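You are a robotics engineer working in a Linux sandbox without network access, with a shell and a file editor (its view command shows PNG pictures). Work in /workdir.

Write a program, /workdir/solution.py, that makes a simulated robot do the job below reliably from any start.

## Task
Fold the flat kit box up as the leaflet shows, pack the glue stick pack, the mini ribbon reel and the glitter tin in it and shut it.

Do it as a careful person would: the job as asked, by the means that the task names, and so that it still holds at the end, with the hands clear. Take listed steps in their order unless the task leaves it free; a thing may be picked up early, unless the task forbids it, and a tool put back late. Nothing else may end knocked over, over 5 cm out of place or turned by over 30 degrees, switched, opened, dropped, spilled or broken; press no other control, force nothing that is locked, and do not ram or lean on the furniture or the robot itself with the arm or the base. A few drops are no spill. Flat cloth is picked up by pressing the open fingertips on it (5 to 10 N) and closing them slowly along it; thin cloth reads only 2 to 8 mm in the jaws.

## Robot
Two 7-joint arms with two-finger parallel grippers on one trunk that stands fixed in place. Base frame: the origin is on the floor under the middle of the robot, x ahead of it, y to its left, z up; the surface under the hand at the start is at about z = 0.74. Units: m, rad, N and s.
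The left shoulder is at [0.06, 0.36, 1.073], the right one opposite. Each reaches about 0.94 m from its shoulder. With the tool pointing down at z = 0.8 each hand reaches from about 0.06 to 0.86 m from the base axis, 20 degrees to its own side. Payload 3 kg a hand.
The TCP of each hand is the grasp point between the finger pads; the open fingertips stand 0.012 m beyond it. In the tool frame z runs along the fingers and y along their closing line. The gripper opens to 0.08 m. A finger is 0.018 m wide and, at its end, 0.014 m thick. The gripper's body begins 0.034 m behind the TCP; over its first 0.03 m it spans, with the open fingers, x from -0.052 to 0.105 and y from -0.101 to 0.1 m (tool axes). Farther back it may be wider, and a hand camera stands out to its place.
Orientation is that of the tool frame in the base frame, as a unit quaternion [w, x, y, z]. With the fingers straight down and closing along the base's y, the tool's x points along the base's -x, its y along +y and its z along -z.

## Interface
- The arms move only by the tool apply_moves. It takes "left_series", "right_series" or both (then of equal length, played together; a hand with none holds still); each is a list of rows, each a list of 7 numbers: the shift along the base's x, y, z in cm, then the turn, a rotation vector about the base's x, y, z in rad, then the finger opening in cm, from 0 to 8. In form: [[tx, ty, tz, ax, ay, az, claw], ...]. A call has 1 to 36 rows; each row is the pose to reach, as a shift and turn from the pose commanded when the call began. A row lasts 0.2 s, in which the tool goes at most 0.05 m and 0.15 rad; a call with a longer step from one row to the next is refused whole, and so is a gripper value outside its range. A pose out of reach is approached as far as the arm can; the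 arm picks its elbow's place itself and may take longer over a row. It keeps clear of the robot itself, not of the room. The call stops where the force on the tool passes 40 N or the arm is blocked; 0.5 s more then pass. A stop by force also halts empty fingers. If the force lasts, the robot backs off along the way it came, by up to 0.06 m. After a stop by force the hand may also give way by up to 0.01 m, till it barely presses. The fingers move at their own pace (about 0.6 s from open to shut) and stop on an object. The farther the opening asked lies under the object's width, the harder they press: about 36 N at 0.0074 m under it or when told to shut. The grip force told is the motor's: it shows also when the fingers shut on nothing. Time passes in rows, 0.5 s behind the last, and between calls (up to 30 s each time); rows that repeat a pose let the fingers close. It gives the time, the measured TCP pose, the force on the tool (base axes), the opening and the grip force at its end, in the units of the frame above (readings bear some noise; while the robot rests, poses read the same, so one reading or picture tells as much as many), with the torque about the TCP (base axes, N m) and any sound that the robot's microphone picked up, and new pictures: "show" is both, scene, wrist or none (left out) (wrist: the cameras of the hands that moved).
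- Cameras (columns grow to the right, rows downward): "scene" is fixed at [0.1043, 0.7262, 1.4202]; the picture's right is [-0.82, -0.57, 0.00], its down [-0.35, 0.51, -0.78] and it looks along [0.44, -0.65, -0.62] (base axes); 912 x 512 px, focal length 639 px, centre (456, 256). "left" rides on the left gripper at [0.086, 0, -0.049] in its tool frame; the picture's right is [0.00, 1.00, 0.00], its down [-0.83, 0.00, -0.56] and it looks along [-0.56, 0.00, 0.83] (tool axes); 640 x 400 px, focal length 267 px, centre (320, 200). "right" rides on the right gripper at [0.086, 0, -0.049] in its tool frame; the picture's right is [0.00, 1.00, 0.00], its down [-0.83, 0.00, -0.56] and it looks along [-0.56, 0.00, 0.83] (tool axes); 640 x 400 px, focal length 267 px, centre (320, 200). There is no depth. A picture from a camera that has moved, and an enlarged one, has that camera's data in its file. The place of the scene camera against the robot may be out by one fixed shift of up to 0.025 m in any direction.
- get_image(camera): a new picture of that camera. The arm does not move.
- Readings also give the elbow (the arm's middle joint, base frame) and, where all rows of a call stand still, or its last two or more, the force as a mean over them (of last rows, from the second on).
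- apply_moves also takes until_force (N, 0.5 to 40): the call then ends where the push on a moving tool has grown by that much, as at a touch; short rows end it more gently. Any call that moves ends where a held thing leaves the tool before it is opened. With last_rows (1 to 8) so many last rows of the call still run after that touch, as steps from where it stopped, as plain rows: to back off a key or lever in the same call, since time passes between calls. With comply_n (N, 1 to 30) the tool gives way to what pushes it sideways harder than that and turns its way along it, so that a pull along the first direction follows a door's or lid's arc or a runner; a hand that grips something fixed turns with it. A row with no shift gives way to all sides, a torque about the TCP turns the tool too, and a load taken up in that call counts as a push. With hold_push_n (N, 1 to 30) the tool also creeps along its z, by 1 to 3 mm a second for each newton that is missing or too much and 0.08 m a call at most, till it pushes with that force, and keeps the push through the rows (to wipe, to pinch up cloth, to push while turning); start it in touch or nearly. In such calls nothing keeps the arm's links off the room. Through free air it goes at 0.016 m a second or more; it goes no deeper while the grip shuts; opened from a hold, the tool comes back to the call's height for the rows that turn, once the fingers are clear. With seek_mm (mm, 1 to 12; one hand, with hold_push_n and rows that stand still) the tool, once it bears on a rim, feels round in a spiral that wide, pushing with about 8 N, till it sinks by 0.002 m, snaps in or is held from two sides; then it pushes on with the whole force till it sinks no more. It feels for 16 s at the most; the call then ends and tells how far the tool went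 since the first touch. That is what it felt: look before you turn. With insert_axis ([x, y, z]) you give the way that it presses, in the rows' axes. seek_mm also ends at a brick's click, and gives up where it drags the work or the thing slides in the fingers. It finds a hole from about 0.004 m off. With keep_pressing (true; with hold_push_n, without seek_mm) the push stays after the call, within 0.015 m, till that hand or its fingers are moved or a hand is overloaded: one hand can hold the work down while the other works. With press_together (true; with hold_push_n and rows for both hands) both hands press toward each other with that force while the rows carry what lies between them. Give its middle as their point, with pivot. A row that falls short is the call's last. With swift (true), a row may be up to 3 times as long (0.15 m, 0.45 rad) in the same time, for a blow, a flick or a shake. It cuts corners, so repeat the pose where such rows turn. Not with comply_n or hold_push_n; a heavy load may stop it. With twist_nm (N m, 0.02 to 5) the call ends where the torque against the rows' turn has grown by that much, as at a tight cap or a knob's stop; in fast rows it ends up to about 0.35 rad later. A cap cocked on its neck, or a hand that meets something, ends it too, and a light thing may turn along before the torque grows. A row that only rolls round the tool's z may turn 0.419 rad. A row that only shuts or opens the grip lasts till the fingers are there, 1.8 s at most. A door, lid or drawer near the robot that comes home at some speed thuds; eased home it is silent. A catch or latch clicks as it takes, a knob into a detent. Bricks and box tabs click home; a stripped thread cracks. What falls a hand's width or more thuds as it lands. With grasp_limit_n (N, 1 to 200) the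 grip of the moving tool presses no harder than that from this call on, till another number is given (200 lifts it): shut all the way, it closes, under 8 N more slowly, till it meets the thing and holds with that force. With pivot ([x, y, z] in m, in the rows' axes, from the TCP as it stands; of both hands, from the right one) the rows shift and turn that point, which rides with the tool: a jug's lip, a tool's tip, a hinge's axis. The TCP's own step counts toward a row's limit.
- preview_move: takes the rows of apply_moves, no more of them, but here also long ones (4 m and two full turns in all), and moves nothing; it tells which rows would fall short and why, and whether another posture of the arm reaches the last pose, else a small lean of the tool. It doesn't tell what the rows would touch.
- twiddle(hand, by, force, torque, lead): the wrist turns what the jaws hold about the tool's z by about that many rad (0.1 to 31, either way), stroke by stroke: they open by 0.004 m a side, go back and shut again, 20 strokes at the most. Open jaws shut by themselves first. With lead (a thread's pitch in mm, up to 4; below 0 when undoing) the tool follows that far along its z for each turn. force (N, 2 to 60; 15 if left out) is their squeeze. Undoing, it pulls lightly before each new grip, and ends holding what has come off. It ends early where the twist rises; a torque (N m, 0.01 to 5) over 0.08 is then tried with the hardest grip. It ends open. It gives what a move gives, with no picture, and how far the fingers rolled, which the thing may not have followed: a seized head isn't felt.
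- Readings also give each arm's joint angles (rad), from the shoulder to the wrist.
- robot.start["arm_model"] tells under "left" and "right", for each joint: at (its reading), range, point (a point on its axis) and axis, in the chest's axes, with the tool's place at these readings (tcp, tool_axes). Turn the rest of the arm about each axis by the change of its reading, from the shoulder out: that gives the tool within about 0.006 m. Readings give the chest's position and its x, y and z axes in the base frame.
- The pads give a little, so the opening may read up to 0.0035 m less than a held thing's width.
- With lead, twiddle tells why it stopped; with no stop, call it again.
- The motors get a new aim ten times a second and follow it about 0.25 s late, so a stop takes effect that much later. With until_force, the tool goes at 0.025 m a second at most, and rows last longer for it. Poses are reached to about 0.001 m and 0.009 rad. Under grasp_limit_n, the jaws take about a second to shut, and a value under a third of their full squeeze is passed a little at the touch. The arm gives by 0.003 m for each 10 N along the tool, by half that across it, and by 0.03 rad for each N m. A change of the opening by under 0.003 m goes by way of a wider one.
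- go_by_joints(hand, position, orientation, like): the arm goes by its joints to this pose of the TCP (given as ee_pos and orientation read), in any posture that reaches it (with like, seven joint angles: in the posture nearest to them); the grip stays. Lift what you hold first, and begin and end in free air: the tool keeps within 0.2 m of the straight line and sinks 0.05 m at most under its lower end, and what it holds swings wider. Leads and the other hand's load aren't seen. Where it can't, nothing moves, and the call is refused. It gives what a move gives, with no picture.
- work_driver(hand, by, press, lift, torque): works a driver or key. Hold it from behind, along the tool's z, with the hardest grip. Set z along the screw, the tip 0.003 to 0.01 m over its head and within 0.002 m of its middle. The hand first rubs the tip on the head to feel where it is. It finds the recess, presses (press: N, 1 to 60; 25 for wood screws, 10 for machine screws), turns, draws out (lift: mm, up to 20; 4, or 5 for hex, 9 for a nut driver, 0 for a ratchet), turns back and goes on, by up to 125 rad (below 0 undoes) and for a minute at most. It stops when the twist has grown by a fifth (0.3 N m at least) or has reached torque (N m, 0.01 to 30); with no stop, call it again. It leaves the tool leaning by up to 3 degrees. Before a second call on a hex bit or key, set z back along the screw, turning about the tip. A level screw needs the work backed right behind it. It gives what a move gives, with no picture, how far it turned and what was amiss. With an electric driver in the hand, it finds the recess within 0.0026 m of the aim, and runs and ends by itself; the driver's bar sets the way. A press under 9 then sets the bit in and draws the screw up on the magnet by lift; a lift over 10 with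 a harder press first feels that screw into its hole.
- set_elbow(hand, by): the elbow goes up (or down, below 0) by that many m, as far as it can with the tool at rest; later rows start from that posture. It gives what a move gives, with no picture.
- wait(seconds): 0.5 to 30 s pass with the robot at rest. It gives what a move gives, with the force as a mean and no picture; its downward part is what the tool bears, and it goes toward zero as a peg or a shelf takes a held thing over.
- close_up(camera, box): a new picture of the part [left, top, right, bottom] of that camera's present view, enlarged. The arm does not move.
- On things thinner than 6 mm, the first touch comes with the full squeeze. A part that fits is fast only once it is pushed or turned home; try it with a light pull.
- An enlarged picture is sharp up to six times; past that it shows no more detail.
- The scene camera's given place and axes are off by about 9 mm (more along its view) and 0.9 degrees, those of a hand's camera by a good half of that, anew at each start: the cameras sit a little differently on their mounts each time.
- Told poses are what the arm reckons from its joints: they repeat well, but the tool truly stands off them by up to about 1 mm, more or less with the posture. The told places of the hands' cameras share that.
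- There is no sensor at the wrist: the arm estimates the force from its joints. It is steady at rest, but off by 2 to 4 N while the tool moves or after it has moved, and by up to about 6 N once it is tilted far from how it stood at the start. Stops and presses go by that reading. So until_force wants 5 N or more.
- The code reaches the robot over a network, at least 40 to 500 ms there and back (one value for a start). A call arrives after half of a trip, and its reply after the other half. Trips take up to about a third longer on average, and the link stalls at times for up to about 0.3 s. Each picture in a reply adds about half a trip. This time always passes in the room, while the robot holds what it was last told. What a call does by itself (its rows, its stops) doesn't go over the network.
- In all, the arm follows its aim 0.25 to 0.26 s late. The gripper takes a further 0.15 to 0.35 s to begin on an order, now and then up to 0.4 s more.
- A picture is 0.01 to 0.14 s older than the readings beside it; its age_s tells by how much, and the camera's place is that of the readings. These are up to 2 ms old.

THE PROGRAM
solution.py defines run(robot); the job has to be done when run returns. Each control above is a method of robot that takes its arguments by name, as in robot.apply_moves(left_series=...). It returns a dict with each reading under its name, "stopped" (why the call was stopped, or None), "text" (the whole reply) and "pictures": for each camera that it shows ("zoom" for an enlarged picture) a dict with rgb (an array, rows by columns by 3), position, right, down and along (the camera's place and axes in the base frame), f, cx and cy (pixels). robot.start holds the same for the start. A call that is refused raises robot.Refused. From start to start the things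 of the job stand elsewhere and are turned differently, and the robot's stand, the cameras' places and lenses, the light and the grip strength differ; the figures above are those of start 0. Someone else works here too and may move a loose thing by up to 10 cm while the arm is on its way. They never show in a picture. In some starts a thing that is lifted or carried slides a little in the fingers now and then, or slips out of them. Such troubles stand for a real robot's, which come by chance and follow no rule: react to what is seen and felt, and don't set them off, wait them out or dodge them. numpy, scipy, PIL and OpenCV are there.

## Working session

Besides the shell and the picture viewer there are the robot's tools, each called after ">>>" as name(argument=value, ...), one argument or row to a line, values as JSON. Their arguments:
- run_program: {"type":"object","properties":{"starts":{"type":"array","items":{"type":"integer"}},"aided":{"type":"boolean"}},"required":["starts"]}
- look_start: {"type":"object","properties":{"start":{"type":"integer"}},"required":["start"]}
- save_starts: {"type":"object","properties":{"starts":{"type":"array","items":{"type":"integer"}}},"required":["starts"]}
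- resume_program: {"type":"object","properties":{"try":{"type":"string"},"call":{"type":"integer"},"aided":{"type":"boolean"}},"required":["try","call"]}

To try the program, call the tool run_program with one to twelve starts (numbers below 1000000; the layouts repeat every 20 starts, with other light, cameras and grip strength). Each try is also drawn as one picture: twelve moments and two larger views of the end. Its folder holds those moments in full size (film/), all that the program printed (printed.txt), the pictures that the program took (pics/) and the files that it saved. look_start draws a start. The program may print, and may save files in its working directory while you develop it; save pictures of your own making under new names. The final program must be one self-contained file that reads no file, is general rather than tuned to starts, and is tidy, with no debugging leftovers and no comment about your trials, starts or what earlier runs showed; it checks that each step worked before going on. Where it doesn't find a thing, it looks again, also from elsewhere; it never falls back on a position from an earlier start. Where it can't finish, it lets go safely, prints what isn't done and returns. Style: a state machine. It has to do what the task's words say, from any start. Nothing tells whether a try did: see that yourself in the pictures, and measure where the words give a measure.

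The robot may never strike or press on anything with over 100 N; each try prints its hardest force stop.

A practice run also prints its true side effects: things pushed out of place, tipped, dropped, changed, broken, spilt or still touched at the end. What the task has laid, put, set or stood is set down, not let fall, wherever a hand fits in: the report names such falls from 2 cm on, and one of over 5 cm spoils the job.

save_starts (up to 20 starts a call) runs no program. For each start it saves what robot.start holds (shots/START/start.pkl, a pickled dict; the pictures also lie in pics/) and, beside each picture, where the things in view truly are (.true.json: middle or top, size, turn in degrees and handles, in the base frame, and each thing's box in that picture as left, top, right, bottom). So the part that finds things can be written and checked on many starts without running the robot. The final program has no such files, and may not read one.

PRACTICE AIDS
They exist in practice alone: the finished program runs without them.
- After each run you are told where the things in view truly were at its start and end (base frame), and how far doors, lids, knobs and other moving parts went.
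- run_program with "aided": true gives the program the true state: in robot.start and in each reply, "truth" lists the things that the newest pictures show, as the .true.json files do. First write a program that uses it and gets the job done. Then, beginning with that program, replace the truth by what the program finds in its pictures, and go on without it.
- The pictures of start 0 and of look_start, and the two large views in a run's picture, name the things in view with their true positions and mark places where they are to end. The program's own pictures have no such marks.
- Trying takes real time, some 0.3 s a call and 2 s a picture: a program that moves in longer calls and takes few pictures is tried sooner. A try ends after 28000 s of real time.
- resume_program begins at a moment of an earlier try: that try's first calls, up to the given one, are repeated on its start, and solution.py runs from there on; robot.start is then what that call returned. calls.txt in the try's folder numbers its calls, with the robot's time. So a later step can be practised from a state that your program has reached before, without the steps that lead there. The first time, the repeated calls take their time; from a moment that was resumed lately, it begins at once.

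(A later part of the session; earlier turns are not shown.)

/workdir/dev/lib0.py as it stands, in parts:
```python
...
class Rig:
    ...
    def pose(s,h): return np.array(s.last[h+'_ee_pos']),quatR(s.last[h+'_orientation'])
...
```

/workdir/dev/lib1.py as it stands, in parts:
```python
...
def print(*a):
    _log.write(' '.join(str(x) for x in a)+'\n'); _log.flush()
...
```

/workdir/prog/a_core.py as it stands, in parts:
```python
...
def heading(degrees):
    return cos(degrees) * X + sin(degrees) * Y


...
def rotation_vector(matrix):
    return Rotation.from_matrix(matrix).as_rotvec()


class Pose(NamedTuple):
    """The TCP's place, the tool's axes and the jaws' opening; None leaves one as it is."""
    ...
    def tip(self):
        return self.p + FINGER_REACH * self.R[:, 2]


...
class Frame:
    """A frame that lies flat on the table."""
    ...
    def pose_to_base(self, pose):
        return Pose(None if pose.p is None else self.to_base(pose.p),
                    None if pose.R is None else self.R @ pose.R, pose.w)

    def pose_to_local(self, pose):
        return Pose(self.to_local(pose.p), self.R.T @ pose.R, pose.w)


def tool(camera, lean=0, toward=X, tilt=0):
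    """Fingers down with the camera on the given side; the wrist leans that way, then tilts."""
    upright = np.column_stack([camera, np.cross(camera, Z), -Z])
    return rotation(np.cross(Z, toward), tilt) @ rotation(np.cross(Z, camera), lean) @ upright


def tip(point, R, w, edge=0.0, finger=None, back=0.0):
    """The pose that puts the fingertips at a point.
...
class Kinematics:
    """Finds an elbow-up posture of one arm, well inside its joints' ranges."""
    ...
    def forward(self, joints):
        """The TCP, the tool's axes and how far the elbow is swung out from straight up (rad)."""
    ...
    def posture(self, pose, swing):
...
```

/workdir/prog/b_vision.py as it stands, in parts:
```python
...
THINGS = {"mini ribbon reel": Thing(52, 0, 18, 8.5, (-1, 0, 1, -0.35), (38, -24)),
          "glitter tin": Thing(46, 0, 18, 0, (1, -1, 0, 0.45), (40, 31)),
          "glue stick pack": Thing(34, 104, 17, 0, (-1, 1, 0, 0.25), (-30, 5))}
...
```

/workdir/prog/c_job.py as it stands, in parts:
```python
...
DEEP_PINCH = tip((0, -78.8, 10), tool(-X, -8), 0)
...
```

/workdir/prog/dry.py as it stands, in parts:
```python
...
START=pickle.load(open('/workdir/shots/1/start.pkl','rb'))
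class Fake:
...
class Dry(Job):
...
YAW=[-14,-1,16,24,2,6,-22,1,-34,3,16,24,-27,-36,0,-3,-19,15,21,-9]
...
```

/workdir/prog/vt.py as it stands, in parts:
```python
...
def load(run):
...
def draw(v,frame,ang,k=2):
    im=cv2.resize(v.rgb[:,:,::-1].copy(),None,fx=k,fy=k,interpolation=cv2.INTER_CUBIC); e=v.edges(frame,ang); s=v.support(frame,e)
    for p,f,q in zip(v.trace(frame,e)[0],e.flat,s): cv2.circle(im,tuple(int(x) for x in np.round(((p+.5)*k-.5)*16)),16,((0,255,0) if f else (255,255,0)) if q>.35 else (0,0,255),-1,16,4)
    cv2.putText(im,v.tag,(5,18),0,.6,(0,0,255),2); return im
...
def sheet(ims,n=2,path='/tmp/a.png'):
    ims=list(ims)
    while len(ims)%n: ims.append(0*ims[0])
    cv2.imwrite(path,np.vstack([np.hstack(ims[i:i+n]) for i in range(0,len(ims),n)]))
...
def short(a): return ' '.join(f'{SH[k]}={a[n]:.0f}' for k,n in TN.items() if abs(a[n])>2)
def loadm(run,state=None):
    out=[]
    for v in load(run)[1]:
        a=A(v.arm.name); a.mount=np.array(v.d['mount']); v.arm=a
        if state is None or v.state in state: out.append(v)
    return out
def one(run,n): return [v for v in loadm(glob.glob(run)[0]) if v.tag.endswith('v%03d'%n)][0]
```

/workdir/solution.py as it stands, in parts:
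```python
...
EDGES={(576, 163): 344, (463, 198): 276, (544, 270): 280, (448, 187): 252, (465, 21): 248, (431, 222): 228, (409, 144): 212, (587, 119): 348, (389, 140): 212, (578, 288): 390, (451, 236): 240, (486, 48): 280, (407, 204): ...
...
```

```bash
cd /workdir; cat > /tmp/t1.py <<'E'
exec(open('/workdir/prog/vt.py').read())
ims=[]
for run,n in (('runs/092_start44',220),('runs/092_start44',299),('runs/092_start50',283),('runs/092_start43',236)):
    v=one(run,n); print(v.tag,v.state,short(v.ta)); ims.append(draw(v,v.tf,v.ta,1.4))
sheet(ims)
for run in ('runs/092_start44',):
    for v in loadm(run):
        print(v.tag,v.state,v.arm.name,short(v.ta))
        if v.state=='flap': break
E
python3 /tmp/t1.py | head -42
```

```text
092_start44/v220 seat_tabs L=89 R=89 lf=90 rf=90 lb=69 rb=92 F=90 T=80 I=99
092_start44/v299 pack L=89 R=89 lf=90 rf=90 lb=85 rb=92 F=90 T=78 I=101 Lid=8 rw=90 fl=48
092_start50/v283 wings L=89 R=89 lf=90 rf=90 lb=84 rb=91 F=90 T=84 I=97 B=3 fl=46
092_start43/v236 inner_wall L=88 R=74 lf=90 rf=90 lb=87 rb=90 F=90 T=70 I=108
092_start44/v003 survey left 
092_start44/v005 calibrate left 
092_start44/v007 calibrate left 
092_start44/v010 calibrate right 
092_start44/v012 calibrate right 
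092_start44/v015 near_side right 
092_start44/v023 near_side right 
092_start44/v043 near_side right L=20
092_start44/v053 far_side left L=90 lf=-11 lb=-11
092_start44/v057 far_side left L=89 lf=-11 lb=-11
092_start44/v065 far_side left L=88 lf=-11 lb=-11
092_start44/v083 far_side left L=89 R=21 lf=-11 lb=-11
092_start44/v091 far_side left L=89 R=74 lf=-11 rf=-5 lb=-11 rb=-5
092_start44/v097 back_ears left L=76 R=74 lf=-11 rf=-5 lb=-11 rb=-5
092_start44/v105 back_ears left L=76 R=74 lf=-11 rf=-5 lb=-11 rb=-5
092_start44/v114 back_ears left L=76 R=74 lf=-11 rf=-5 lb=-11 rb=92
092_start44/v123 back_ears left L=76 R=74 lf=-11 rf=-5 lb=85 rb=92
092_start44/v129 front_ears right L=76 R=74 lf=-11 rf=-5 lb=85 rb=92
092_start44/v136 front_ears right L=76 R=74 lf=-11 rf=-5 lb=85 rb=92
092_start44/v145 front_ears right L=76 R=74 lf=-11 rf=92 lb=85 rb=92
092_start44/v154 front_ears right L=76 R=74 lf=90 rf=91 lb=85 rb=92
092_start44/v156 front_wall right L=76 R=74 lf=90 rf=91 lb=85 rb=92
092_start44/v171 front_wall right L=76 R=74 lf=90 rf=92 lb=85 rb=92 F=44 T=3 I=23
092_start44/v178 inner_wall left L=76 R=74 lf=90 rf=92 lb=85 rb=92 F=44 T=3 I=23
092_start44/v220 seat_tabs left L=89 R=89 lf=90 rf=90 lb=69 rb=92 F=90 T=80 I=99
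092_start44/v228 back_wall right L=89 R=89 lf=90 rf=90 lb=69 rb=92 F=89 T=85 I=94
092_start44/v235 back_wall left L=89 R=89 lf=90 rf=90 lb=69 rb=92 F=90 T=84 I=96
092_start44/v252 wings left L=89 R=89 lf=90 rf=90 lb=70 rb=92 F=90 T=82 I=99 Lid=11 fl=48
092_start44/v269 wings left L=89 R=89 lf=90 rf=90 lb=70 rb=92 F=90 T=81 I=100 Lid=8 fl=47
092_start44/v285 wings left L=89 R=89 lf=90 rf=90 lb=70 rb=91 F=90 T=80 I=100 Lid=8 rw=90 fl=47
092_start44/v299 pack right L=89 R=89 lf=90 rf=90 lb=85 rb=92 F=90 T=78 I=101 Lid=8 rw=90 fl=48
092_start44/v316 pack right L=89 R=89 lf=90 rf=90 lb=85 rb=92 F=90 T=77 I=102 Lid=8 rw=90 fl=48
092_start44/v333 pack right L=89 R=89 lf=90 rf=90 lb=85 rb=92 F=90 T=76 I=103 Lid=8 rw=90 fl=47
092_start44/v335 pack right L=89 R=89 lf=90 rf=90 lb=85 rb=92 F=90 T=76 I=103 Lid=41 lw=89 rw=90 fl=47
092_start44/v337 pack right L=89 R=89 lf=90 rf=90 lb=85 rb=92 F=90 T=76 I=103 Lid=41 lw=89 rw=90 fl=47
092_start44/v339 pack right L=89 R=89 lf=90 rf=90 lb=85 rb=92 F=90 T=76 I=103 Lid=41 lw=89 rw=90 fl=47
092_start44/v349 pack right L=89 R=89 lf=90 rf=90 lb=85 rb=92 F=90 T=76 I=103 Lid=41 lw=89 rw=90 fl=47
092_start44/v351 pack right L=89 R=89 lf=90 rf=90 lb=85 rb=92 F=90 T=76 I=103 Lid=41 lw=89 rw=90 fl=47
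```

View /tmp/a.png

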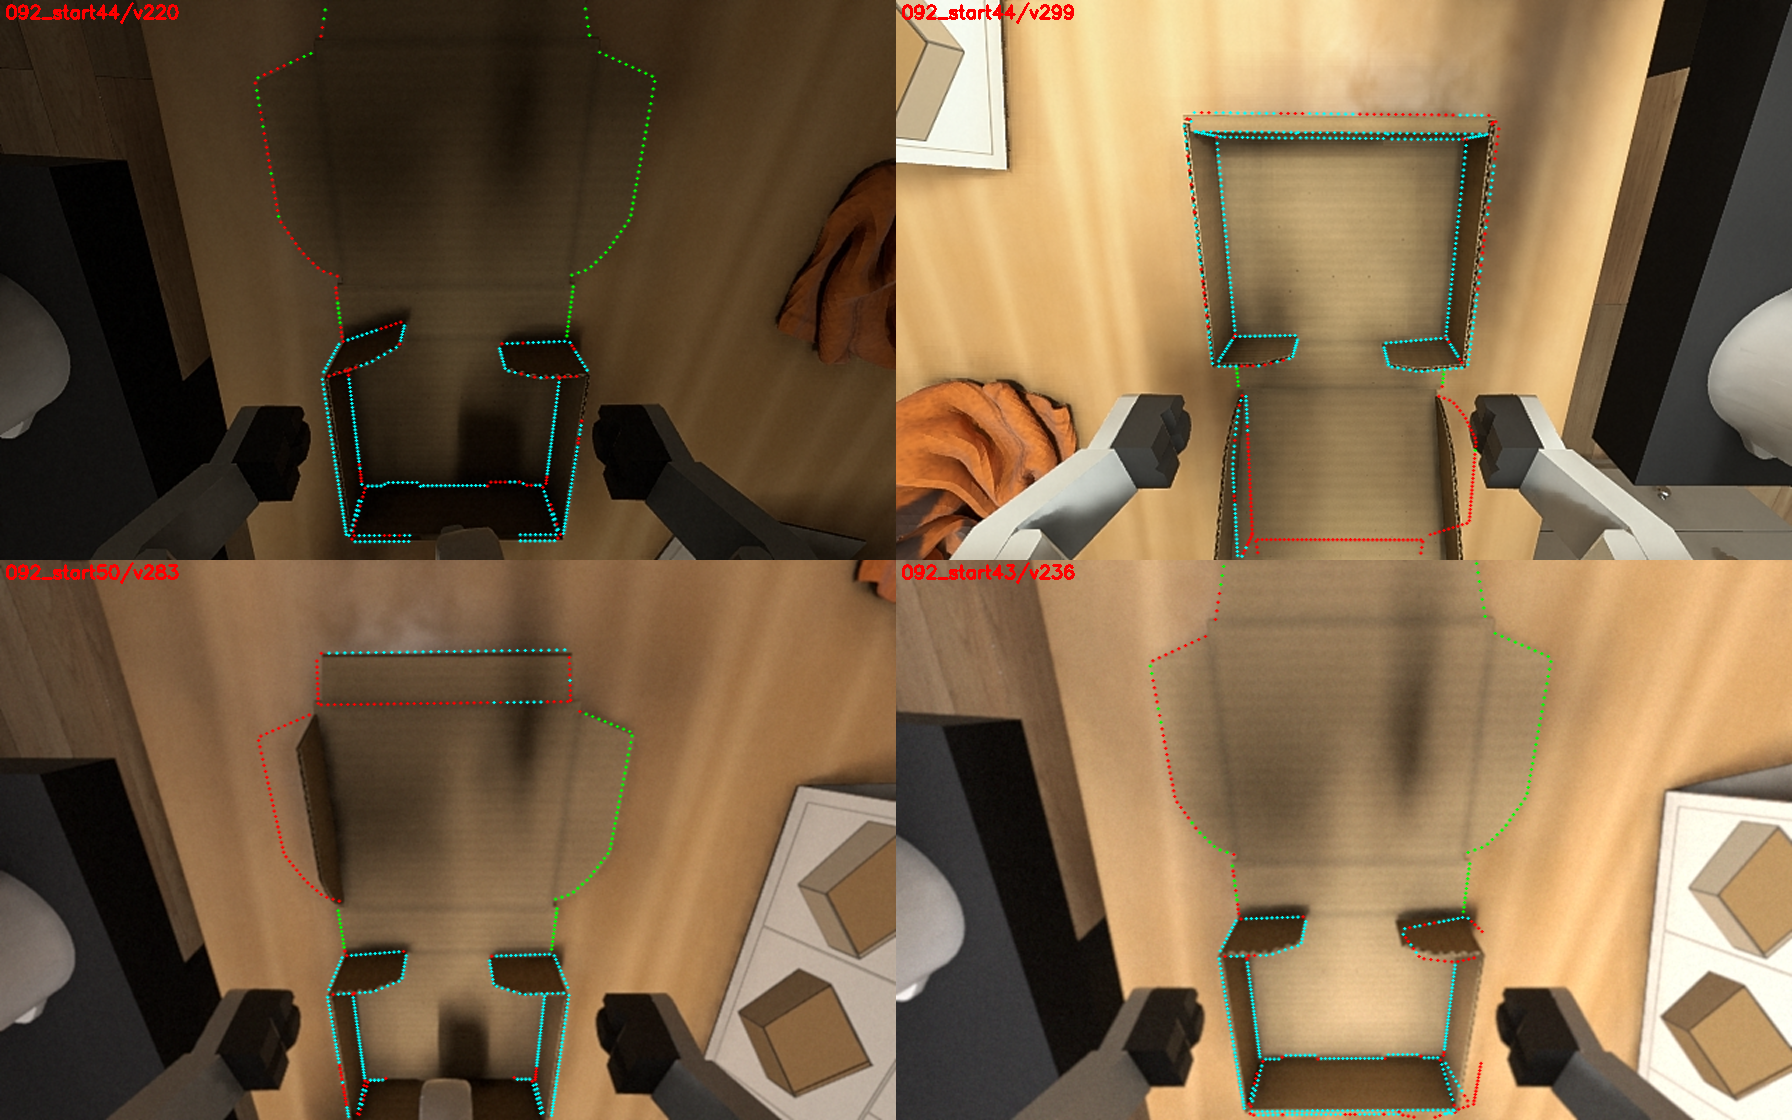

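```bash
cd /workdir; cat > /tmp/t1.py <<'E'
exec(open('/workdir/prog/vt.py').read())
import os
for run in sorted(glob.glob('runs/09[02]_start*')):
    if not os.path.isdir(run): continue
    vs=loadm(run); o=[]
    for st in ('inner_wall','seat_tabs','flap','wings'):
        w=[v for v in vs if v.state==st]
        if w: a=w[0].ta; o.append('%s lb=%.0f rb=%.0f L=%.0f R=%.0f T=%.0f I=%.0f B=%.0f Lid=%.0f'%(st[:4],*[a[k] for k in ('near back ear','far back ear','near side','far side','wall top','inner wall','back wall','lid')]))
    print(run[5:],'x=%.0f'%vs[-1].prior.origin[0],' | '.join(o))
E
python3 /tmp/t1.py; grep -n -E "^ ?(21[6-9]|22[0-2])\b" runs/092_start43/calls.txt | cut -c1-400; ls runs/092_start43 | grep -v pkl
```

```text
090_start21 x=446 inne lb=90 rb=87 L=75 R=74 T=4 I=22 B=0 Lid=-0 | seat lb=89 rb=87 L=89 R=89 T=83 I=96 B=-0 Lid=0 | wing lb=90 rb=87 L=89 R=89 T=85 I=96 B=-0 Lid=2
090_start25 x=444 inne lb=91 rb=90 L=75 R=74 T=-0 I=23 B=0 Lid=-0 | seat lb=90 rb=90 L=89 R=89 T=86 I=93 B=-0 Lid=0 | wing lb=90 rb=90 L=89 R=89 T=88 I=93 B=8 Lid=2
090_start26 x=432 
090_start27 x=450 inne lb=88 rb=90 L=74 R=75 T=6 I=20 B=0 Lid=-0 | seat lb=88 rb=90 L=89 R=89 T=85 I=94 B=-0 Lid=0 | wing lb=88 rb=90 L=89 R=89 T=89 I=92 B=-0 Lid=4
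090_start30 x=427 
090_start35 x=443 inne lb=89 rb=90 L=74 R=74 T=5 I=20 B=0 Lid=-0 | seat lb=89 rb=90 L=89 R=89 T=80 I=99 B=-0 Lid=0 | wing lb=89 rb=90 L=89 R=89 T=86 I=94 B=-0 Lid=2
090_start36 x=415 
090_start37 x=449 inne lb=90 rb=91 L=74 R=74 T=6 I=19 B=-0 Lid=0 | seat lb=90 rb=91 L=89 R=89 T=83 I=96 B=-0 Lid=0 | wing lb=90 rb=91 L=89 R=89 T=88 I=92 B=7 Lid=2
090_start38 x=446 inne lb=90 rb=92 L=76 R=74 T=6 I=19 B=0 Lid=-0 | seat lb=89 rb=91 L=89 R=89 T=86 I=94 B=-0 Lid=0 | wing lb=90 rb=91 L=89 R=89 T=89 I=92 B=-0 Lid=2
090_start39 x=443 inne lb=91 rb=92 L=75 R=75 T=6 I=21 B=0 Lid=-0 | seat lb=88 rb=89 L=89 R=89 T=84 I=95 B=-0 Lid=0 | wing lb=90 rb=90 L=89 R=89 T=88 I=93 B=-0 Lid=2
092_start40 x=451 inne lb=92 rb=92 L=76 R=75 T=1 I=28 B=0 Lid=-0 | seat lb=91 rb=91 L=89 R=89 T=81 I=98 B=-0 Lid=0 | wing lb=91 rb=91 L=89 R=89 T=84 I=97 B=-0 Lid=2
092_start43 x=438 inne lb=87 rb=90 L=75 R=74 T=4 I=22 B=0 Lid=-0 | seat lb=87 rb=90 L=88 R=74 T=70 I=108 B=-0 Lid=0 | wing lb=87 rb=90 L=88 R=88 T=68 I=112 B=5 Lid=5
092_start44 x=445 inne lb=85 rb=92 L=76 R=74 T=3 I=23 B=0 Lid=-0 | seat lb=69 rb=92 L=89 R=89 T=80 I=99 B=0 Lid=-0 | wing lb=70 rb=92 L=89 R=89 T=82 I=99 B=0 Lid=11
092_start46 x=447 inne lb=87 rb=91 L=75 R=76 T=9 I=15 B=0 Lid=-0 | seat lb=87 rb=90 L=89 R=89 T=80 I=99 B=-0 Lid=0 | wing lb=87 rb=90 L=89 R=89 T=82 I=98 B=-0 Lid=5
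092_start48 x=447 inne lb=86 rb=90 L=76 R=75 T=9 I=17 B=0 Lid=-0 | seat lb=86 rb=90 L=89 R=89 T=82 I=97 B=-0 Lid=0 | wing lb=86 rb=90 L=89 R=89 T=86 I=94 B=-0 Lid=2
092_start49 x=453 inne lb=91 rb=91 L=75 R=74 T=4 I=23 B=0 Lid=-0 | seat lb=90 rb=90 L=89 R=89 T=81 I=98 B=-0 Lid=0 | wing lb=90 rb=90 L=89 R=89 T=84 I=97 B=0 Lid=2
092_start50 x=451 inne lb=84 rb=91 L=76 R=74 T=7 I=20 B=0 Lid=-0 | seat lb=84 rb=91 L=89 R=89 T=80 I=99 B=-0 Lid=0 | wing lb=84 rb=91 L=89 R=89 T=84 I=96 B=0 Lid=2
092_start52 x=447 inne lb=91 rb=91 L=74 R=74 T=7 I=20 B=0 Lid=-0 | seat lb=91 rb=91 L=89 R=89 T=85 I=94 B=0 Lid=-0 | wing lb=90 rb=91 L=89 R=89 T=89 I=92 B=0 Lid=1
092_start53 x=454 inne lb=92 rb=91 L=75 R=75 T=7 I=21 B=0 Lid=-0 | seat lb=92 rb=91 L=89 R=89 T=80 I=99 B=-0 Lid=0 | wing lb=92 rb=91 L=89 R=89 T=88 I=93 B=-0 Lid=2
092_start56 x=500 inne lb=89 rb=92 L=74 R=74 T=6 I=20 B=0 Lid=-0 | seat lb=89 rb=92 L=89 R=89 T=82 I=97 B=-0 Lid=0 | wing lb=89 rb=91 L=89 R=89 T=90 I=91 B=-0 Lid=2
216:216 405.1 s apply_moves
217:217 406.7 s apply_moves
218:218 408.8 s apply_moves
219:219 410.4 s apply_moves
220:220 411.9 s apply_moves
221:221 413.0 s apply_moves
222:222 413.1 s get_image
calls.txt
film
film.png
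log.txt
pics
printed.txt
solution.py
```

```bash
cd /workdir; cat prog/dry.py; cat runs/092_start43/printed.txt | head -20; ls runs/092_start43/pics | head; python3 -c "
import pickle,glob
d=pickle.load(open(sorted(glob.glob('shots/*/start.pkl'))[0],'rb')); print(d['arm_model']['right']['range'],d['arm_model']['left']['range'])"
```

```text
"""offline reach check: python3 prog/dry.py edge WORK_Y LID_Y PACK_Y"""
import sys,pickle
src=''.join(open('/workdir/prog/'+f).read() for f in('a_core.py','b_vision.py','c_job.py'))
log=lambda *a:0
exec(src)
START=pickle.load(open('/workdir/shots/1/start.pkl','rb'))
class Fake:
    Refused=KeyError
    def __init__(s):
        s.start=START; s.r=dict(START); s.r['stopped']=None; s.r['text']=''; s.k={h:Kinematics(START,h) for h in('left','right')}; s.q={}; s.rep={}; s.state=''
        s.P={h:(np.array(START[h+'_ee_pos'])*1000,Rotation.from_quat(np.roll(START[h+'_orientation'],-1)).as_matrix()) for h in s.k}
    def put(s,h,p,R,fly=False,chk=True):
        k=s.k[h]; s.P[h]=(p,R); s.r[h+'_ee_pos']=p/1000; s.r[h+'_orientation']=np.roll(Rotation.from_matrix(R).as_quat(),1)
        if not chk: return
        if fly: q=np.array(fly)
        else:
            q0=s.q[h]
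            def mis(q):
                a,b,sw=k.forward(q); return np.r_[(a-p)/10,20*rotation_vector(b@R.T),.1*(sw-.17),.05*(q-q0)]
            q=least_squares(mis,q0,bounds=(k.range[:,0]+.05,k.range[:,1]-.05),max_nfev=15).x
        s.q[h]=q; a,b,sw=k.forward(q); e=np.linalg.norm(a-p)+200*np.linalg.norm(rotation_vector(b@R.T))
        m=np.minimum(q-k.range[:,0],k.range[:,1]-q); key=(s.state,h[0]); o=s.rep.get(key,(0,9,0,9))
        s.rep[key]=(max(o[0],e),min(o[1],m.min()),m.argmin()+1 if m.min()<o[1] else o[2],min(o[3],q[3]))
    def go_by_joints(s,hand,position,orientation,like):
        s.put(hand,np.array(position)*1000,Rotation.from_quat(np.roll(orientation,-1)).as_matrix(),like); return s.r
    def apply_moves(s,**k):
        s.r['stopped']=None; s.r['text']='heard: click'
        for h in('left','right'):
            rows=k.get(h+'_series')
            if not rows: continue
            if k.get('until_force',8)!=8: rows=rows[:max(1,len(rows)//2)]; s.r['stopped']='touch'
            p,R=s.P[h]
            for i,r in enumerate(rows): s.put(h,p+np.array(r[:3])*10,Rotation.from_rotvec(r[3:6]).as_matrix()@R,chk=i%6==5 or i==len(rows)-1)
            w=rows[-1][6]/100
            if h=='right' and s.state=='pack': w=max(w,s.gw/1000)
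            s.r[h+'_gripper_width']=max(w,.009 if h=='right' and s.state not in('near_side','far_side','back_ears') else .0025)
            s.r[h+'_contact_force']=[-9 if h=='right' else 9,0,0]
        return s.r
    def get_image(s,camera): return s.r
import json,glob
class FV:
    def locate(s,frame,angles,ranges,shapes): return frame,dict(angles)
    def search(s,*a): return Frame(*POSE)
    def agreement(s,*a): return 1
    def table_edge(s,*a): return EDGE
    def clutter(s,*a): return np.random.rand()
    def find(s,thing,around,reach):
        n=[k for k in THINGS if THINGS[k] is thing][0]; p,y=PL[n]
        return (p,y) if np.abs(p-around)[:2].max()<reach else None
def look(arm,pose=None):
    if pose: arm.fly(pose)
    return FV()
Arm.look=look
fit=lambda v,f,*a:f
class Dry(Job):
    def pry_side(s,arm,side,*a): super().pry_side(arm,side,*a); s.angles[SIDES[side]+' side']=20
    def pick_up(s,n,p): s.n=n; f.gw=THINGS[n].width; super().pick_up(n,p)
    def set_down(s,t): super().set_down(t); PL[s.n]=(s.rig.frame.to_base([*t.spot,3]),90); f.gw=0
exec(open('/workdir/prog/edges.txt').read())
YAW=[-14,-1,16,24,2,6,-22,1,-34,3,16,24,-27,-36,0,-3,-19,15,21,-9]
if __name__=='__main__':
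  for i in (map(int,sys.argv[2:]) if sys.argv[2:] else range(20)):
    xy=list(EDGES)[i]; EDGE=round((EDGES[xy]-40)/50)*50+40; POSE=(*xy,YAW[i]); PL={}
    for g in glob.glob(f'/workdir/shots/{i}/pics/*.true.json'):
        d=json.load(open(g))
        for t in d if isinstance(d,list) else d['things']:
            if t['name'] in THINGS: PL[t['name']]=(np.r_[np.array(t['centre'][:2])*1000,744],t['yaw'])
    f=Fake(); f.gw=0; j=Dry(f); st='survey'; n=0
    while st not in('done',sys.argv[1]) and n<70: f.state=st; st=getattr(j,st)(); n+=1
    print(i,POSE,st,n,' '.join(f'{k[0]}/{k[1]}:e{v[0]:.0f},m{v[1]:.2f}@{v[2]},el{v[3]:.2f}' for k,v in f.rep.items() if v[0]>1 or v[1]<.14 or v[3]<.75),flush=True)
000_left.json
000_left.png
000_right.json
000_right.png
000_scene.json
000_scene.png
003_left.json
003_left.png
006_left.json
006_left.png
[[-2.86234, 2.86234], [-1.72788, 1.72788], [-2.86234, 2.86234], [0.10472, 3.03687], [-2.86234, 2.86234], [-0.57596, 3.12414], [-3.64774, 2.07694]] [[-2.86234, 2.86234], [-1.72788, 1.72788], [-2.86234, 2.86234], [0.10472, 3.03687], [-2.86234, 2.86234], [-0.57596, 3.12414], [-3.64774, 2.07694]]
```

```bash
cd /workdir; cat > /tmp/t2.py <<'E'
import sys
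sys.argv=['x','x']
src=open('/workdir/prog/dry.py').read().split("if __name__")[0]
exec(src)
np.set_printoptions(precision=2,suppress=True,linewidth=200)
k=Kinematics(START,'right')
for x in (428,445,500):
  fr=Frame(x,290,0)
  for sw in (-0.2,0.17,0.45):
    for nm,p in (('first',tip((0,-140,120),tool(-X,0,-Y,20),45)),('deep',DEEP_PINCH)):
        g=fr.pose_to_base(p); q=k.posture(g,sw); a,R,s=k.forward(q); print(x,sw,nm,q,'err %.1f %.3f swing %.2f'%(np.linalg.norm(a-g.p),np.linalg.norm(rotation_vector(R@g.R.T)),s))
E
python3 /tmp/t2.py; grep -h "short" runs/09[02]_start*/log.txt | cut -c1-120 | sed -E 's/short [0-9]+//' | sort | uniq -c; for s in 44 52; do grep -B3 -A3 "joint 1" runs/092_start$s/log.txt | cut -c1-120; done
```

```text
428 -0.2 first [ 1.35  0.48 -0.41  2.07  0.9   0.48  0.23] err 0.0 0.000 swing -0.19
428 -0.2 deep [ 1.18  0.9  -0.25  1.54  0.42  0.84  0.72] err 0.0 0.000 swing -0.19
428 0.17 first [0.55 0.47 0.38 2.13 0.18 0.31 0.7 ] err 0.0 0.000 swing 0.17
428 0.17 deep [ 0.79  0.89  0.21  1.55 -0.07  0.79  0.99] err 0.0 0.000 swing 0.17
428 0.45 first [ 0.09  0.63  0.8   2.11 -0.53  0.36  1.21] err 0.0 0.000 swing 0.44
428 0.45 deep [ 0.53  0.98  0.53  1.54 -0.45  0.84  1.2 ] err 0.0 0.000 swing 0.44
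445 -0.2 first [ 1.31  0.5  -0.4   2.03  0.88  0.5   0.22] err 0.0 0.000 swing -0.19
445 -0.2 deep [ 1.15  0.93 -0.24  1.49  0.41  0.87  0.71] err 0.0 0.000 swing -0.20
445 0.17 first [0.55 0.49 0.36 2.09 0.19 0.33 0.68] err 0.0 0.000 swing 0.17
445 0.17 deep [ 0.78  0.92  0.21  1.5  -0.07  0.82  0.97] err 0.0 0.000 swing 0.17
445 0.45 first [ 0.1   0.65  0.78  2.07 -0.5   0.37  1.16] err 0.0 0.000 swing 0.44
445 0.45 deep [ 0.53  1.    0.53  1.48 -0.44  0.87  1.17] err 0.0 0.000 swing 0.44
500 -0.2 first [ 1.17  0.58 -0.35  1.89  0.82  0.57  0.22] err 0.0 0.000 swing -0.19
500 -0.2 deep [ 1.05  1.03 -0.23  1.28  0.37  0.96  0.69] err 0.0 0.000 swing -0.20
500 0.17 first [0.53 0.57 0.32 1.94 0.19 0.42 0.62] err 0.0 0.000 swing 0.17
500 0.17 deep [ 0.75  1.02  0.19  1.29 -0.08  0.93  0.91] err 0.0 0.000 swing 0.17
500 0.45 first [ 0.13  0.7   0.72  1.93 -0.4   0.44  1.01] err 0.0 0.000 swing 0.44
500 0.45 deep [ 0.54  1.09  0.5   1.28 -0.41  0.97  1.07] err 0.0 0.000 swing 0.44
      1     row 14: the arm would meet the other arm; short by 0.003 m and 0.0 rad)
      1     row 14: the arm would meet the other arm; short by 0.007 m and 0.0 rad)
      2     row 14: the arm would meet the other arm; short by 0.009 m and 0.0 rad)
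      1     row 1: the arm can't take that pose from this posture; short by 0.0 m and 0.052 rad)
      1     row 1: the arm would meet the other arm; short by 0.005 m and 0.0 rad)
      1     row 1: the arm would meet the other arm; short by 0.009 m and 0.0 rad)
      1     row 1: the arm would meet the other arm; short by 0.01 m and 0.0 rad)
      1     row 1: the arm would meet the other arm; short by 0.012 m and 0.0 rad)
      1     row 1: the arm would meet the other arm; short by 0.013 m and 0.0 rad)
      1     row 1: the arm would meet the other arm; short by 0.015 m and 0.0 rad)
      4     row 1: the arm would meet the other arm; short by 0.02 m and 0.0 rad)
      1     row 20: joint 1, 2 at its end (1 is at the shoulder); short by 0.019 m and 0.0 rad)
      2     row 29: joint 1, 2 at its end (1 is at the shoulder); short by 0.003 m and 0.0 rad)
      1     row 29: joint 1, 2 at its end (1 is at the shoulder); short by 0.019 m and 0.0 rad)
      1     row 29: the arm would meet the other arm; short by 0.004 m and 0.0 rad)
      1     row 2: the arm would meet the other arm; short by 0.003 m and 0.0 rad)
      2     row 2: the arm would meet the other arm; short by 0.005 m and 0.0 rad)
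      1     row 2: the arm would meet the other arm; short by 0.031 m and 0.0 rad)
      1     row 30: the arm would meet the other arm; short by 0.006 m and 0.0 rad)
      1     row 31: the arm would meet the other arm; short by 0.003 m and 0.0 rad)
      4     row 3: the arm would meet the other arm; short by 0.003 m and 0.0 rad)
      1     row 3: the arm would meet the other arm; short by 0.004 m and 0.0 rad)
      1     row 3: the arm would meet the other arm; short by 0.005 m and 0.0 rad)
      1     row 4: the arm would meet the other arm; short by 0.003 m and 0.0 rad)
      1     row 4: the arm would meet the other arm; short by 0.005 m and 0.0 rad)
      1     row 4: the arm would meet the other arm; short by 0.006 m and 0.0 rad)
      1 FAILED 132 a move was cut short (stopped in row 3 (left hand): the arm was blocked (hand on something outside))
      1 FAILED 135 a move was cut short (stopped in row 2 (left hand): the arm was blocked (hand on something outside))
      1 FAILED 142 a move was cut short (out of reach)
      1 FAILED 149 a move was cut short (out of reach)
      1 FAILED 159 a move was cut short (stopped in row 19 (left hand): the arm was blocked (hand on something outside))
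      1 FAILED 175 a move was cut short (out of reach)
      1 FAILED 182 a move was cut short (out of reach)
      1 FAILED 189 a move was cut short (out of reach)
      1 FAILED 192 a move was cut short (out of reach)
      1 FAILED 221 a move was cut short (stopped in row 3 (right hand): the force on the tool passed its limit at 40 N (the read
      1 FAILED 300 a move was cut short (stopped in row 3 (right hand): the force on the tool passed its limit at 40 N (the read
      1 FAILED 319 a move was cut short (stopped in row 3 (right hand): the force on the tool passed its limit at 40 N (the read
      1 FAILED 344 a move was cut short (out of reach)
      1 FAILED 376 a move was cut short (out of reach)
      1 FAILED 443 a move was cut short (stopped in row 8 (right hand): the force on the tool passed its limit at 40 N (the read
      1 FAILED 470 a move was cut short (stopped in row 5 (right hand): the force on the tool passed its limit at 40 N (the read
      1 FAILED 498 a move was cut short (stopped in row 2 (left hand): the force on the tool passed its limit at 44 N (the readi
      1 FAILED 65 a move was cut short (stopped in row 17 (left hand): the arm was blocked (arm near the other arm))
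      1 FAILED 73 a move was cut short (stopped in row 1 (left hand): the arm was blocked (arm near the other arm))
  loc 349  T=76/88 I=103/92 B=-0/24
 + 363 t=772.7
  loc 366  T=76/88 I=103/92 B=0/24
   short 376 row 29: joint 1, 2 at its end (1 is at the shoulder); short by 0.019 m and 0.0 rad)
FAILED 376 a move was cut short (out of reach)
  at [-1.5  0.5  1. ] L=89 R=89 lf=90 rf=90 lb=85 rb=92 F=90 T=76 I=103 Lid=41 rw=90 fl=47 w79.6/33.2
   short 384 row 29: joint 1, 2 at its end (1 is at the shoulder); short by 0.003 m and 0.0 rad)
pack 389 t=825.6
  loc 391  T=76/88 I=103/92 B=0/22
open_lid 391 t=828.8
pack 296 t=589.3
 + 315 t=621.6
 + 331 t=649.9
   short 344 row 20: joint 1, 2 at its end (1 is at the shoulder); short by 0.019 m and 0.0 rad)
FAILED 344 a move was cut short (out of reach)
  at [2.  0.9 1. ] L=89 R=89 lf=90 rf=90 lb=90 rb=91 F=89 T=87 I=92 B=35 Lid=4 lw=85 fl=46 w80.0/33.1
   short 352 row 29: joint 1, 2 at its end (1 is at the shoulder); short by 0.003 m and 0.0 rad)
pack 357 t=696.4
 + 374 t=724.4
crease_lid 377 t=727.4
```

```bash
cd /workdir; cat > /tmp/t2.py <<'E'
import sys
sys.argv=['x','x']
src=open('/workdir/prog/dry.py').read().split("if __name__")[0]
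exec(src)
np.set_printoptions(precision=2,suppress=True,linewidth=200)
k=Kinematics(START,'right')
P=[]
for i in range(20):
    PL={}
    for g in glob.glob(f'/workdir/shots/{i}/pics/*.true.json'):
        d=json.load(open(g))
        for t in d if isinstance(d,list) else d['things']:
            if t['name'] in THINGS: PL[t['name']]=(np.r_[np.array(t['centre'][:2])*1000,744],t['yaw'])
    print(i,' '.join('%s %.0f %.0f %.0f'%(n[:3],*p[:2],y) for n,(p,y) in PL.items()))
for x,y in ((300,-100),(300,-300),(360,-100),(360,-300),(430,-200)):
  for sw in (0.17,0.45,0.7):
    o=[]
    for h in (150,225,310):
        g=tip((x,y,744+85),tool(heading(h)),80); q=k.posture(g,sw); a,R,s=k.forward(q); o.append('%s e%.0f'%(q[[0,1,2,6]],np.linalg.norm(a-g.p)+200*np.linalg.norm(rotation_vector(R@g.R.T))))
    print(x,y,sw,*o)
E
python3 /tmp/t2.py; grep -h "heard" runs/09[02]_start*/log.txt | sed -E 's/[0-9]+//' | sort | uniq -c
```

```text
0 glu 434 -227 -50 min 544 -123 -39 gli 510 -203 -64
1 glu 617 -156 163 min 581 -303 174 gli 567 -217 149
2 glu 500 -79 -89 min 651 -66 -78 gli 574 -107 -103
3 glu 555 -166 68 min 412 -117 79 gli 499 -110 54
4 glu 405 -395 -7 min 413 -244 4 gli 443 -326 -21
5 glu 388 -273 -26 min 445 -133 -15 gli 447 -220 -40
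6 glu 528 -144 -172 min 558 -292 -161 gli 508 -220 174
7 glu 469 -152 -166 min 516 -296 -155 gli 458 -230 -180
8 glu 549 -263 130 min 439 -368 141 gli 474 -287 116
9 glu 552 -142 -19 min 593 4 -8 gli 605 -83 -33
10 glu 589 -79 83 min 438 -71 94 gli 520 -41 69
11 glu 500 -204 175 min 496 -355 -174 gli 463 -274 161
12 glu 375 -204 -88 min 526 -188 -77 gli 450 -231 -102
13 glu 663 -64 -178 min 678 -214 -167 gli 635 -138 168
14 glu 674 -179 70 min 529 -135 81 gli 616 -125 56
15 glu 524 -74 123 min 403 -165 134 gli 446 -89 109
16 glu 634 -172 111 min 496 -235 122 gli 555 -170 97
17 glu 585 -140 93 min 435 -158 104 gli 510 -114 79
18 glu 385 -117 -98 min 535 -129 -87 gli 452 -157 -112
19 glu 457 -189 43 min 346 -86 54 gli 428 -115 29
300 -100 0.17 [ 2.16 -0.12 -1.43  1.61] e0 [ 2.07 -0.08 -1.31  0.22] e0 [ 2.16 -0.11 -1.43 -1.19] e0
300 -100 0.45 [ 2.26 -0.32 -1.63  1.93] e0 [-0.89  0.44  1.49  0.73] e0 [ 2.26 -0.4  -1.65 -0.78] e0
300 -100 0.7 [ 2.26 -0.32 -1.63  1.93] e0 [-0.91  0.69  1.48  0.87] e0 [ 2.23 -0.68 -1.66 -0.62] e0
300 -300 0.17 [-0.92 -1.58  1.65 -0.15] e56 [-0.92 -1.58  1.65 -1.46] e56 [-0.92 -1.58  1.65 -2.94] e56
300 -300 0.45 [-0.92 -1.58  1.65 -0.15] e56 [-0.92 -1.58  1.65 -1.46] e56 [-0.92 -1.58  1.65 -2.94] e56
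300 -300 0.7 [-0.92 -1.57  1.65 -0.15] e56 [-1.73  1.58  1.49  0.38] e56 [-1.73  1.58  1.49 -1.11] e56
360 -100 0.17 [-0.46  0.17  1.08  1.53] e0 [-0.46  0.17  1.08  0.22] e0 [-0.46  0.17  1.08 -1.26] e0
360 -100 0.45 [-0.77  0.45  1.32  1.89] e0 [-0.77  0.45  1.32  0.58] e0 [-0.77  0.45  1.32 -0.9 ] e0
360 -100 0.7 [-0.79  0.5   1.33  1.93] e0 [-0.86  0.7   1.38  0.73] e0 [-0.86  0.7   1.38 -0.75] e0
360 -300 0.17 [-1.02 -0.82  1.58 -0.15] e2 [-1.02 -0.82  1.58 -1.46] e2 [-1.02 -0.82  1.58 -2.94] e2
360 -300 0.45 [-1.02 -0.8   1.58 -0.15] e3 [-1.02 -0.8   1.58 -1.45] e3 [-1.02 -0.8   1.58 -2.94] e3
360 -300 0.7 [-1.02 -0.78  1.57 -0.14] e3 [-1.73  0.92  1.55  0.3 ] e1 [-1.02 -0.78  1.57 -2.93] e3
430 -200 0.17 [-0.69  0.17  1.02  1.22] e0 [-0.69  0.17  1.02 -0.09] e0 [-0.69  0.17  1.02 -1.57] e0
430 -200 0.45 [-1.05  0.46  1.29  1.58] e0 [-1.05  0.46  1.29  0.27] e0 [-1.05  0.46  1.29 -1.21] e0
430 -200 0.7 [-1.14  0.71  1.37  1.73] e0 [-1.15  0.71  1.37  0.42] e0 [-1.14  0.71  1.37 -1.07] e0
     16      heard: click, click
```

```bash
cd /workdir; cat > /tmp/t2.py <<'E'
import sys
sys.argv=['x','x']
src=open('/workdir/prog/dry.py').read().split("if __name__")[0]
exec(src)
np.set_printoptions(precision=2,suppress=True,linewidth=200)
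_p=Kinematics.posture
def P(s,pose,swing):
    q=_p(s,pose,swing); a,R,sw=s.forward(q)
    if q[1]<0.1 or abs(sw-swing)>.25 or abs(q[0])>2.3: print('  ',f.state,s.side,pose.p.round(),q,'swing %.2f'%sw)
    return q
Kinematics.posture=P
for i in (4,12,19):
    xy=list(EDGES)[i]; EDGE=round((EDGES[xy]-40)/50)*50+40; POSE=(*xy,YAW[i]); PL={}; print(i,POSE,EDGE)
    for g in glob.glob(f'/workdir/shots/{i}/pics/*.true.json'):
        d=json.load(open(g))
        for t in d if isinstance(d,list) else d['things']:
            if t['name'] in THINGS: PL[t['name']]=(np.r_[np.array(t['centre'][:2])*1000,744],t['yaw'])
    f=Fake(); f.gw=0; j=Dry(f); st='survey'; n=0
    while st not in('done',) and n<70: f.state=st; st=getattr(j,st)(); n+=1
E
python3 /tmp/t2.py | sort | uniq -c | sort -k2,2 -s | head -70
```

```text
      3    back_ears 1 [316. 427. 845.] [-1.72 -0.44  1.34  2.89  1.11  1.09 -2.94] swing -0.43
     12    back_ears 1 [428. 446. 924.] [ 0.33 -0.29 -0.56  2.78 -0.6   0.66 -1.28] swing 0.15
      3    back_wall 1 [ 445.  594. 1021.] [ 0.03 -0.27 -0.57  2.46 -0.18  0.92 -1.98] swing 0.16
      3    back_wall 1 [445. 416. 924.] [ 0.5  -0.25 -0.63  2.73 -0.59  0.68 -1.21] swing 0.15
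      1    calibrate -1 [ 452. -194.  951.] [ 1.1  -0.22 -0.72  2.61 -0.22  0.72 -1.04] swing 0.15
      1    calibrate -1 [292.  22. 951.] [ 1.92 -0.18 -0.91  2.54 -0.21  0.72  0.08] swing 0.14
      1    calibrate -1 [370.   8. 951.] [ 2.27 -0.12 -1.4   2.43 -0.17  0.73 -0.42] swing 0.12
      1    calibrate -1 [400. -71. 964.] [ 1.59 -0.18 -0.9   2.49 -0.12  0.84  0.75] swing 0.15
      1    calibrate -1 [448. -66. 967.] [ 2.1  -0.15 -1.44  2.38 -0.26  0.84 -0.76] swing 0.16
      1    calibrate 1 [ 435.  285. 1002.] [ 0.88 -0.23 -0.67  2.41 -0.11  1.3   0.14] swing 0.15
      1    calibrate 1 [ 439.  314. 1000.] [ 0.58 -0.42 -0.36  2.67 -0.51  0.96 -1.17] swing 0.16
      1    calibrate 1 [ 440.  266. 1002.] [ 1.02 -0.21 -0.72  2.39 -0.2   1.3  -0.05] swing 0.15
      1    calibrate 1 [ 452.  293. 1000.] [ 0.63 -0.4  -0.38  2.67 -0.54  0.87 -1.41] swing 0.16
      1    calibrate 1 [ 453.  355. 1021.] [ 0.37 -0.43 -0.35  2.63 -0.18  0.93 -1.38] swing 0.16
      1    calibrate 1 [ 462.  121. 1000.] [ 1.76 -0.15 -1.13  2.31 -0.38  1.1  -0.68] swing 0.14
      1    calibrate 1 [ 475.  546. 1021.] [ 0.18 -0.26 -0.59  2.45 -0.18  0.92 -2.01] swing 0.15
      1    calibrate 1 [ 559.  502. 1021.] [ 1.11 -0.15 -1.36  2.24 -0.18  0.94 -2.19] swing 0.15
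      3    far_side 1 [ 428.  624. 1021.] [-0.03 -0.26 -0.58  2.45 -0.18  0.92 -2.06] swing 0.15
     12    far_side 1 [428. 446. 924.] [ 0.33 -0.29 -0.56  2.78 -0.6   0.66 -1.28] swing 0.15
      1    far_side 1 [447. 370. 924.] [ 0.6  -0.26 -0.61  2.74 -0.59  0.67 -1.25] swing 0.15
      1    far_side 1 [460. 177. 924.] [ 1.88 -0.15 -1.41  2.5  -0.46  0.83 -0.72] swing 0.15
      1    far_side 1 [478. 343. 924.] [ 0.83 -0.2  -0.79  2.68 -0.61  0.6  -1.49] swing 0.14
      3    flap 1 [445. 444. 955.] [ 0.34 -0.31 -0.5   2.71 -0.63  0.78  0.33] swing 0.15
      3    front_ears 1 [428. 322. 862.] [ 1.44 -0.44 -1.55  2.77 -0.8   0.53 -0.95] swing 0.44
      3    inner_wall 1 [428. 371. 882.] [ 0.81 -0.19 -0.97  2.78  0.43  0.57 -2.09] swing 0.15
      3    inner_wall 1 [428. 446. 924.] [ 0.33 -0.29 -0.56  2.78 -0.6   0.66 -1.28] swing 0.15
      3    inspect 1 [ 445.  594. 1021.] [ 0.03 -0.27 -0.57  2.46 -0.18  0.92 -1.98] swing 0.16
      3    open_lid 1 [ 445.  594. 1021.] [ 0.03 -0.27 -0.57  2.46 -0.18  0.92 -1.98] swing 0.16
      1    pack -1 [ 375. -204.  841.] [ 1.67 -0.09 -1.29  2.87 -0.29  0.31 -0.95] swing 0.09
      1    pack -1 [ 405. -395.  841.] [-1.08 -0.07  1.03  2.89  0.22  0.3  -0.13] swing -0.06
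      1    pack -1 [ 413. -244.  841.] [-0.02  0.01  0.34  2.82 -0.02  0.31 -0.2 ] swing 0.00
      3    seat_tabs 1 [428. 446. 924.] [ 0.33 -0.29 -0.56  2.78 -0.6   0.66 -1.28] swing 0.15
      3    survey -1 [ 430. -300. 1120.] [ 0.51 -0.42 -0.32  2.32 -0.07  1.48  0.25] swing 0.16
      3    survey 1 [ 427.  200. 1137.] [ 0.81 -0.33 -0.4   2.19  0.01  1.55  0.45] swing 0.16
      3    wings 1 [390. 488. 944.] [-0.33 -0.41 -0.1   2.89  0.34  0.6  -2.29] swing 0.04
      9    wings 1 [445. 471. 934.] [ 0.35 -0.26 -0.62  2.71 -0.58  0.67 -1.36] swing 0.15
      1 12 (407, 204, -27) 240
      1 19 (423, 216, -9) 240
      1 4 (465, 21, 2) 240
```

```bash
cd /workdir; for s in 43 49 53 40 48; do echo "== $s"; grep -v slip runs/092_start$s/log.txt | grep -B5 -A4 FAILED | cut -c1-150 | sed 's/ t=[0-9.]*//' | tr '\n' ';' | sed 's/  */ /g' | cut -c1-1100; echo; done; cat > /tmp/t1.py <<'E'
exec(open('/workdir/prog/vt.py').read())
for run in sorted(glob.glob('runs/09[02]_start*')):
    import os
    if not os.path.isdir(run): continue
    vs=[v for v in loadm(run,['far_side']) if v.tf]
    print(run[5:],[ (v.tag[-3:],*v.tf.origin[:2].round().astype(int).tolist(),round(float(v.tf.yaw))) for v in vs[2:4]])
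E
python3 /tmp/t1.py | grep 092
```

```text
== 43
far_side 50; + 55; + 63; pry; stop 73 row 1 (left): the arm was blocked (arm near the other arm);FAILED 73 a move was cut short (stopped in row 1 (left hand): the arm was blocked (arm near the other arm)); at [-2.3 1.2 1. ] L=85 R=3 lf=-10 lb=-10 w80.0/43.2;far_side 86; + 96; pry;--;inner_wall 201; loc 204 T=4/40 I=22/66; short 218 row 1: the arm can't take that pose from this posture; short by 0.0 m and 0.052 rad);lock_tabs 219; stop 221 row 3 (right): F 40 N ;FAILED 221 a move was cut short (stopped in row 3 (right hand): the force on the tool passed its limit at 40 N (the readings are from after the stop)); at [ 3.1 -8.1 1. ] L=88 R=88 lf=90 rf=90 lb=87 rb=90 F=90 T=70 I=108 w57.9/14.1;inner_wall 233; loc 236 T=70/88 I=108/92;seat_tabs 236;--; loc 248 T=70/88 I=107/92; loc 255 T=70/88 I=110/92;flap 262;wings 269; loc 272 T=68/88 I=112/92;FAILED 277 the wing is not between the fingers; at [35.3 -1.5 59. ] L=88 R=88 rf=90 lb=87 rb=90 F=90 T=70 I=110 B=14 Lid=8 rw=1 fl=46 w0.0/9.0;wings 291; loc 293 moved [ -7. -22.] -0.4 agree 0.48 F=52/90 T=45/88 I=63/92 lw=0/28 rw=1/10; loc 295 NO

== 49
 + 33;far_side 43; + 48; + 56; stop 65 row 17 (left): the arm was blocked (arm near the other arm);FAILED 65 a move was cut short (stopped in row 17 (left hand): the arm was blocked (arm near the other arm)); at [-3. 3.2 1. ] L=89 R=6 lf=-8 lb=-8 w80.0/43.8;far_side 78; + 88; pry;

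== 53
 short 175 row 14: the arm would meet the other arm; short by 0.003 m and 0.0 rad); + 175;front_wall 178; short 191 row 31: the arm would meet the other arm; short by 0.003 m and 0.0 rad); short 192 row 1: the arm would meet the other arm; short by 0.01 m and 0.0 rad);FAILED 192 a move was cut short (out of reach); at [0.9 0.5 1. ] L=75 R=75 lf=86 rf=90 lb=93 rb=92 F=78 T=16 I=36 w79.4/30.2; short 197 row 1: the arm would meet the other arm; short by 0.005 m and 0.0 rad); short 198 row 1: the arm would meet the other arm; short by 0.02 m and 0.0 rad);front_wall 203;

== 40
 + 251; + 267;open_lid 270;pack 278; + 297;FAILED 309 the fingers did not get down beside the glitter tin; at [-0.4 -1.7 1. ] rf=90 lb=91 rb=91 F=89 T=80 B=34 Lid=4 lw=87 rw=91 fl=46 w79.9/63.8;pack 320; + 335; + 351;

== 48
 + 297; + 313;open_lid 316;pack 324; + 343;FAILED 355 the glitter tin is not between the fingers; at [-1.3 2.3 1. ] L=89 R=89 lb=86 rb=90 B=34 Lid=4 lw=90 rw=88 fl=47 w79.9/37.0;pack 367; + 383; + 399;

092_start40 [('059', 454, 293, 0), ('077', 450, 296, 2)]
092_start43 [('065', 430, 291, 0), ('088', 431, 292, 2)]
092_start44 [('065', 431, 292, 0), ('083', 427, 295, 1)]
092_start46 [('065', 431, 289, 0), ('083', 426, 293, 2)]
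092_start48 [('065', 429, 291, 0), ('085', 426, 296, 2)]
092_start49 [('058', 452, 290, 0), ('080', 452, 290, 2)]
092_start50 [('066', 433, 293, 0), ('086', 428, 299, 2)]
092_start52 [('065', 430, 291, 0), ('083', 427, 294, 1)]
092_start53 [('065', 458, 290, 0), ('085', 457, 295, 2)]
092_start56 [('065', 502, 291, 0), ('083', 499, 293, 1)]
```

```bash
cd /workdir; grep -v slip runs/092_start53/log.txt | sed -n '/^front_ears/,/^lock_tabs/p' | cut -c1-130 | sed 's/ t=[0-9.]*//; s/the arm would meet the other arm/meet/' | tr '\n' ';' | sed 's/  */ /g' | cut -c1-2000; echo; cat > /tmp/t1.py <<'E'
exec(open('/workdir/prog/vt.py').read())
import os
for run in sorted(glob.glob('runs/092_start*')):
    if not os.path.isdir(run): continue
    vs=[v for v in loadm(run,['front_ears']) if v.tf]
    v=vs[1]; h=Pose(*v.d['hands']['left']); p=v.tf.pose_to_local(h)
    print(run[5:],v.tf.origin[:2].round(),round(v.tf.yaw,1),p.tip.round(1),np.degrees(rotation_vector(p.R@tool(Y,4).T)).round(1))
E
python3 /tmp/t1.py; ls runs/092_start53/film; cat runs/092_start53/pics/136_*.json runs/092_start53/pics/13[0-9]*.json 2>/dev/null | head -c 600
```

```text
front_ears 151; + 158; + 166; short 174 row 3: meet; short by 0.005 m and 0.0 rad); short 175 row 14: meet; short by 0.003 m and 0.0 rad); + 175;front_wall 178; short 191 row 31: meet; short by 0.003 m and 0.0 rad); short 192 row 1: meet; short by 0.01 m and 0.0 rad);FAILED 192 a move was cut short (out of reach); at [0.9 0.5 1. ] L=75 R=75 lf=86 rf=90 lb=93 rb=92 F=78 T=16 I=36 w79.4/30.2; short 197 row 1: meet; short by 0.005 m and 0.0 rad); short 198 row 1: meet; short by 0.02 m and 0.0 rad);front_wall 203; loc 206 moved [ 1. 42.] 0.1;inner_wall 211;lock_tabs 227;

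092_start40 [454. 296.] 3.5 [-0.3 34.9  3.5] [ 0.4  0.  -0. ]
092_start43 [433. 293.] 3.7 [-0.5 31.7  3.4] [ 0.2 -0.1  0.1]
092_start44 [433. 296.] 3.2 [ 1.2 33.2  3.3] [0.4 0.  0.2]
092_start46 [430. 293.] 4.1 [-1.9 29.7  3.7] [ 0.2 -0.1  0.2]
092_start48 [430. 290.] 0.3 [ 0.3 31.6  3.8] [0.4 0.  0.4]
092_start49 [453. 292.] 3.5 [ 0.7 32.3  2.9] [ 0.5  0.  -0.3]
092_start50 [427. 290.] 1.3 [ 0.3 31.8  3.4] [ 0.4 -0.  -0.3]
092_start52 [429. 294.] 3.5 [-1.6 32.4  3.5] [ 0.3 -0.1 -0.4]
092_start53 [456. 290.] -0.0 [-1.2 31.7  3.5] [ 0.3 -0.2 -0.1]
092_start56 [502. 293.] 3.0 [-1.1 32.1  3.6] [ 0.2  0.  -0.2]
00_0s.png
01_42s.png
02_83s.png
03_121s.png
04_170s.png
05_247s.png
06_307s.png
07_422s.png
08_581s.png
09_722s.png
10_845s.png
11_918s.png
{"position": [0.4475, 0.5232, 0.9896], "right": [0.9986, 0.0526, 0.0006], "down": [0.0483, -0.9227, 0.3824], "along": [0.0207, -0.3819, -0.924], "f": 267.1, "cx": 320.0, "cy": 200.0, "age_s": 0.026}
```

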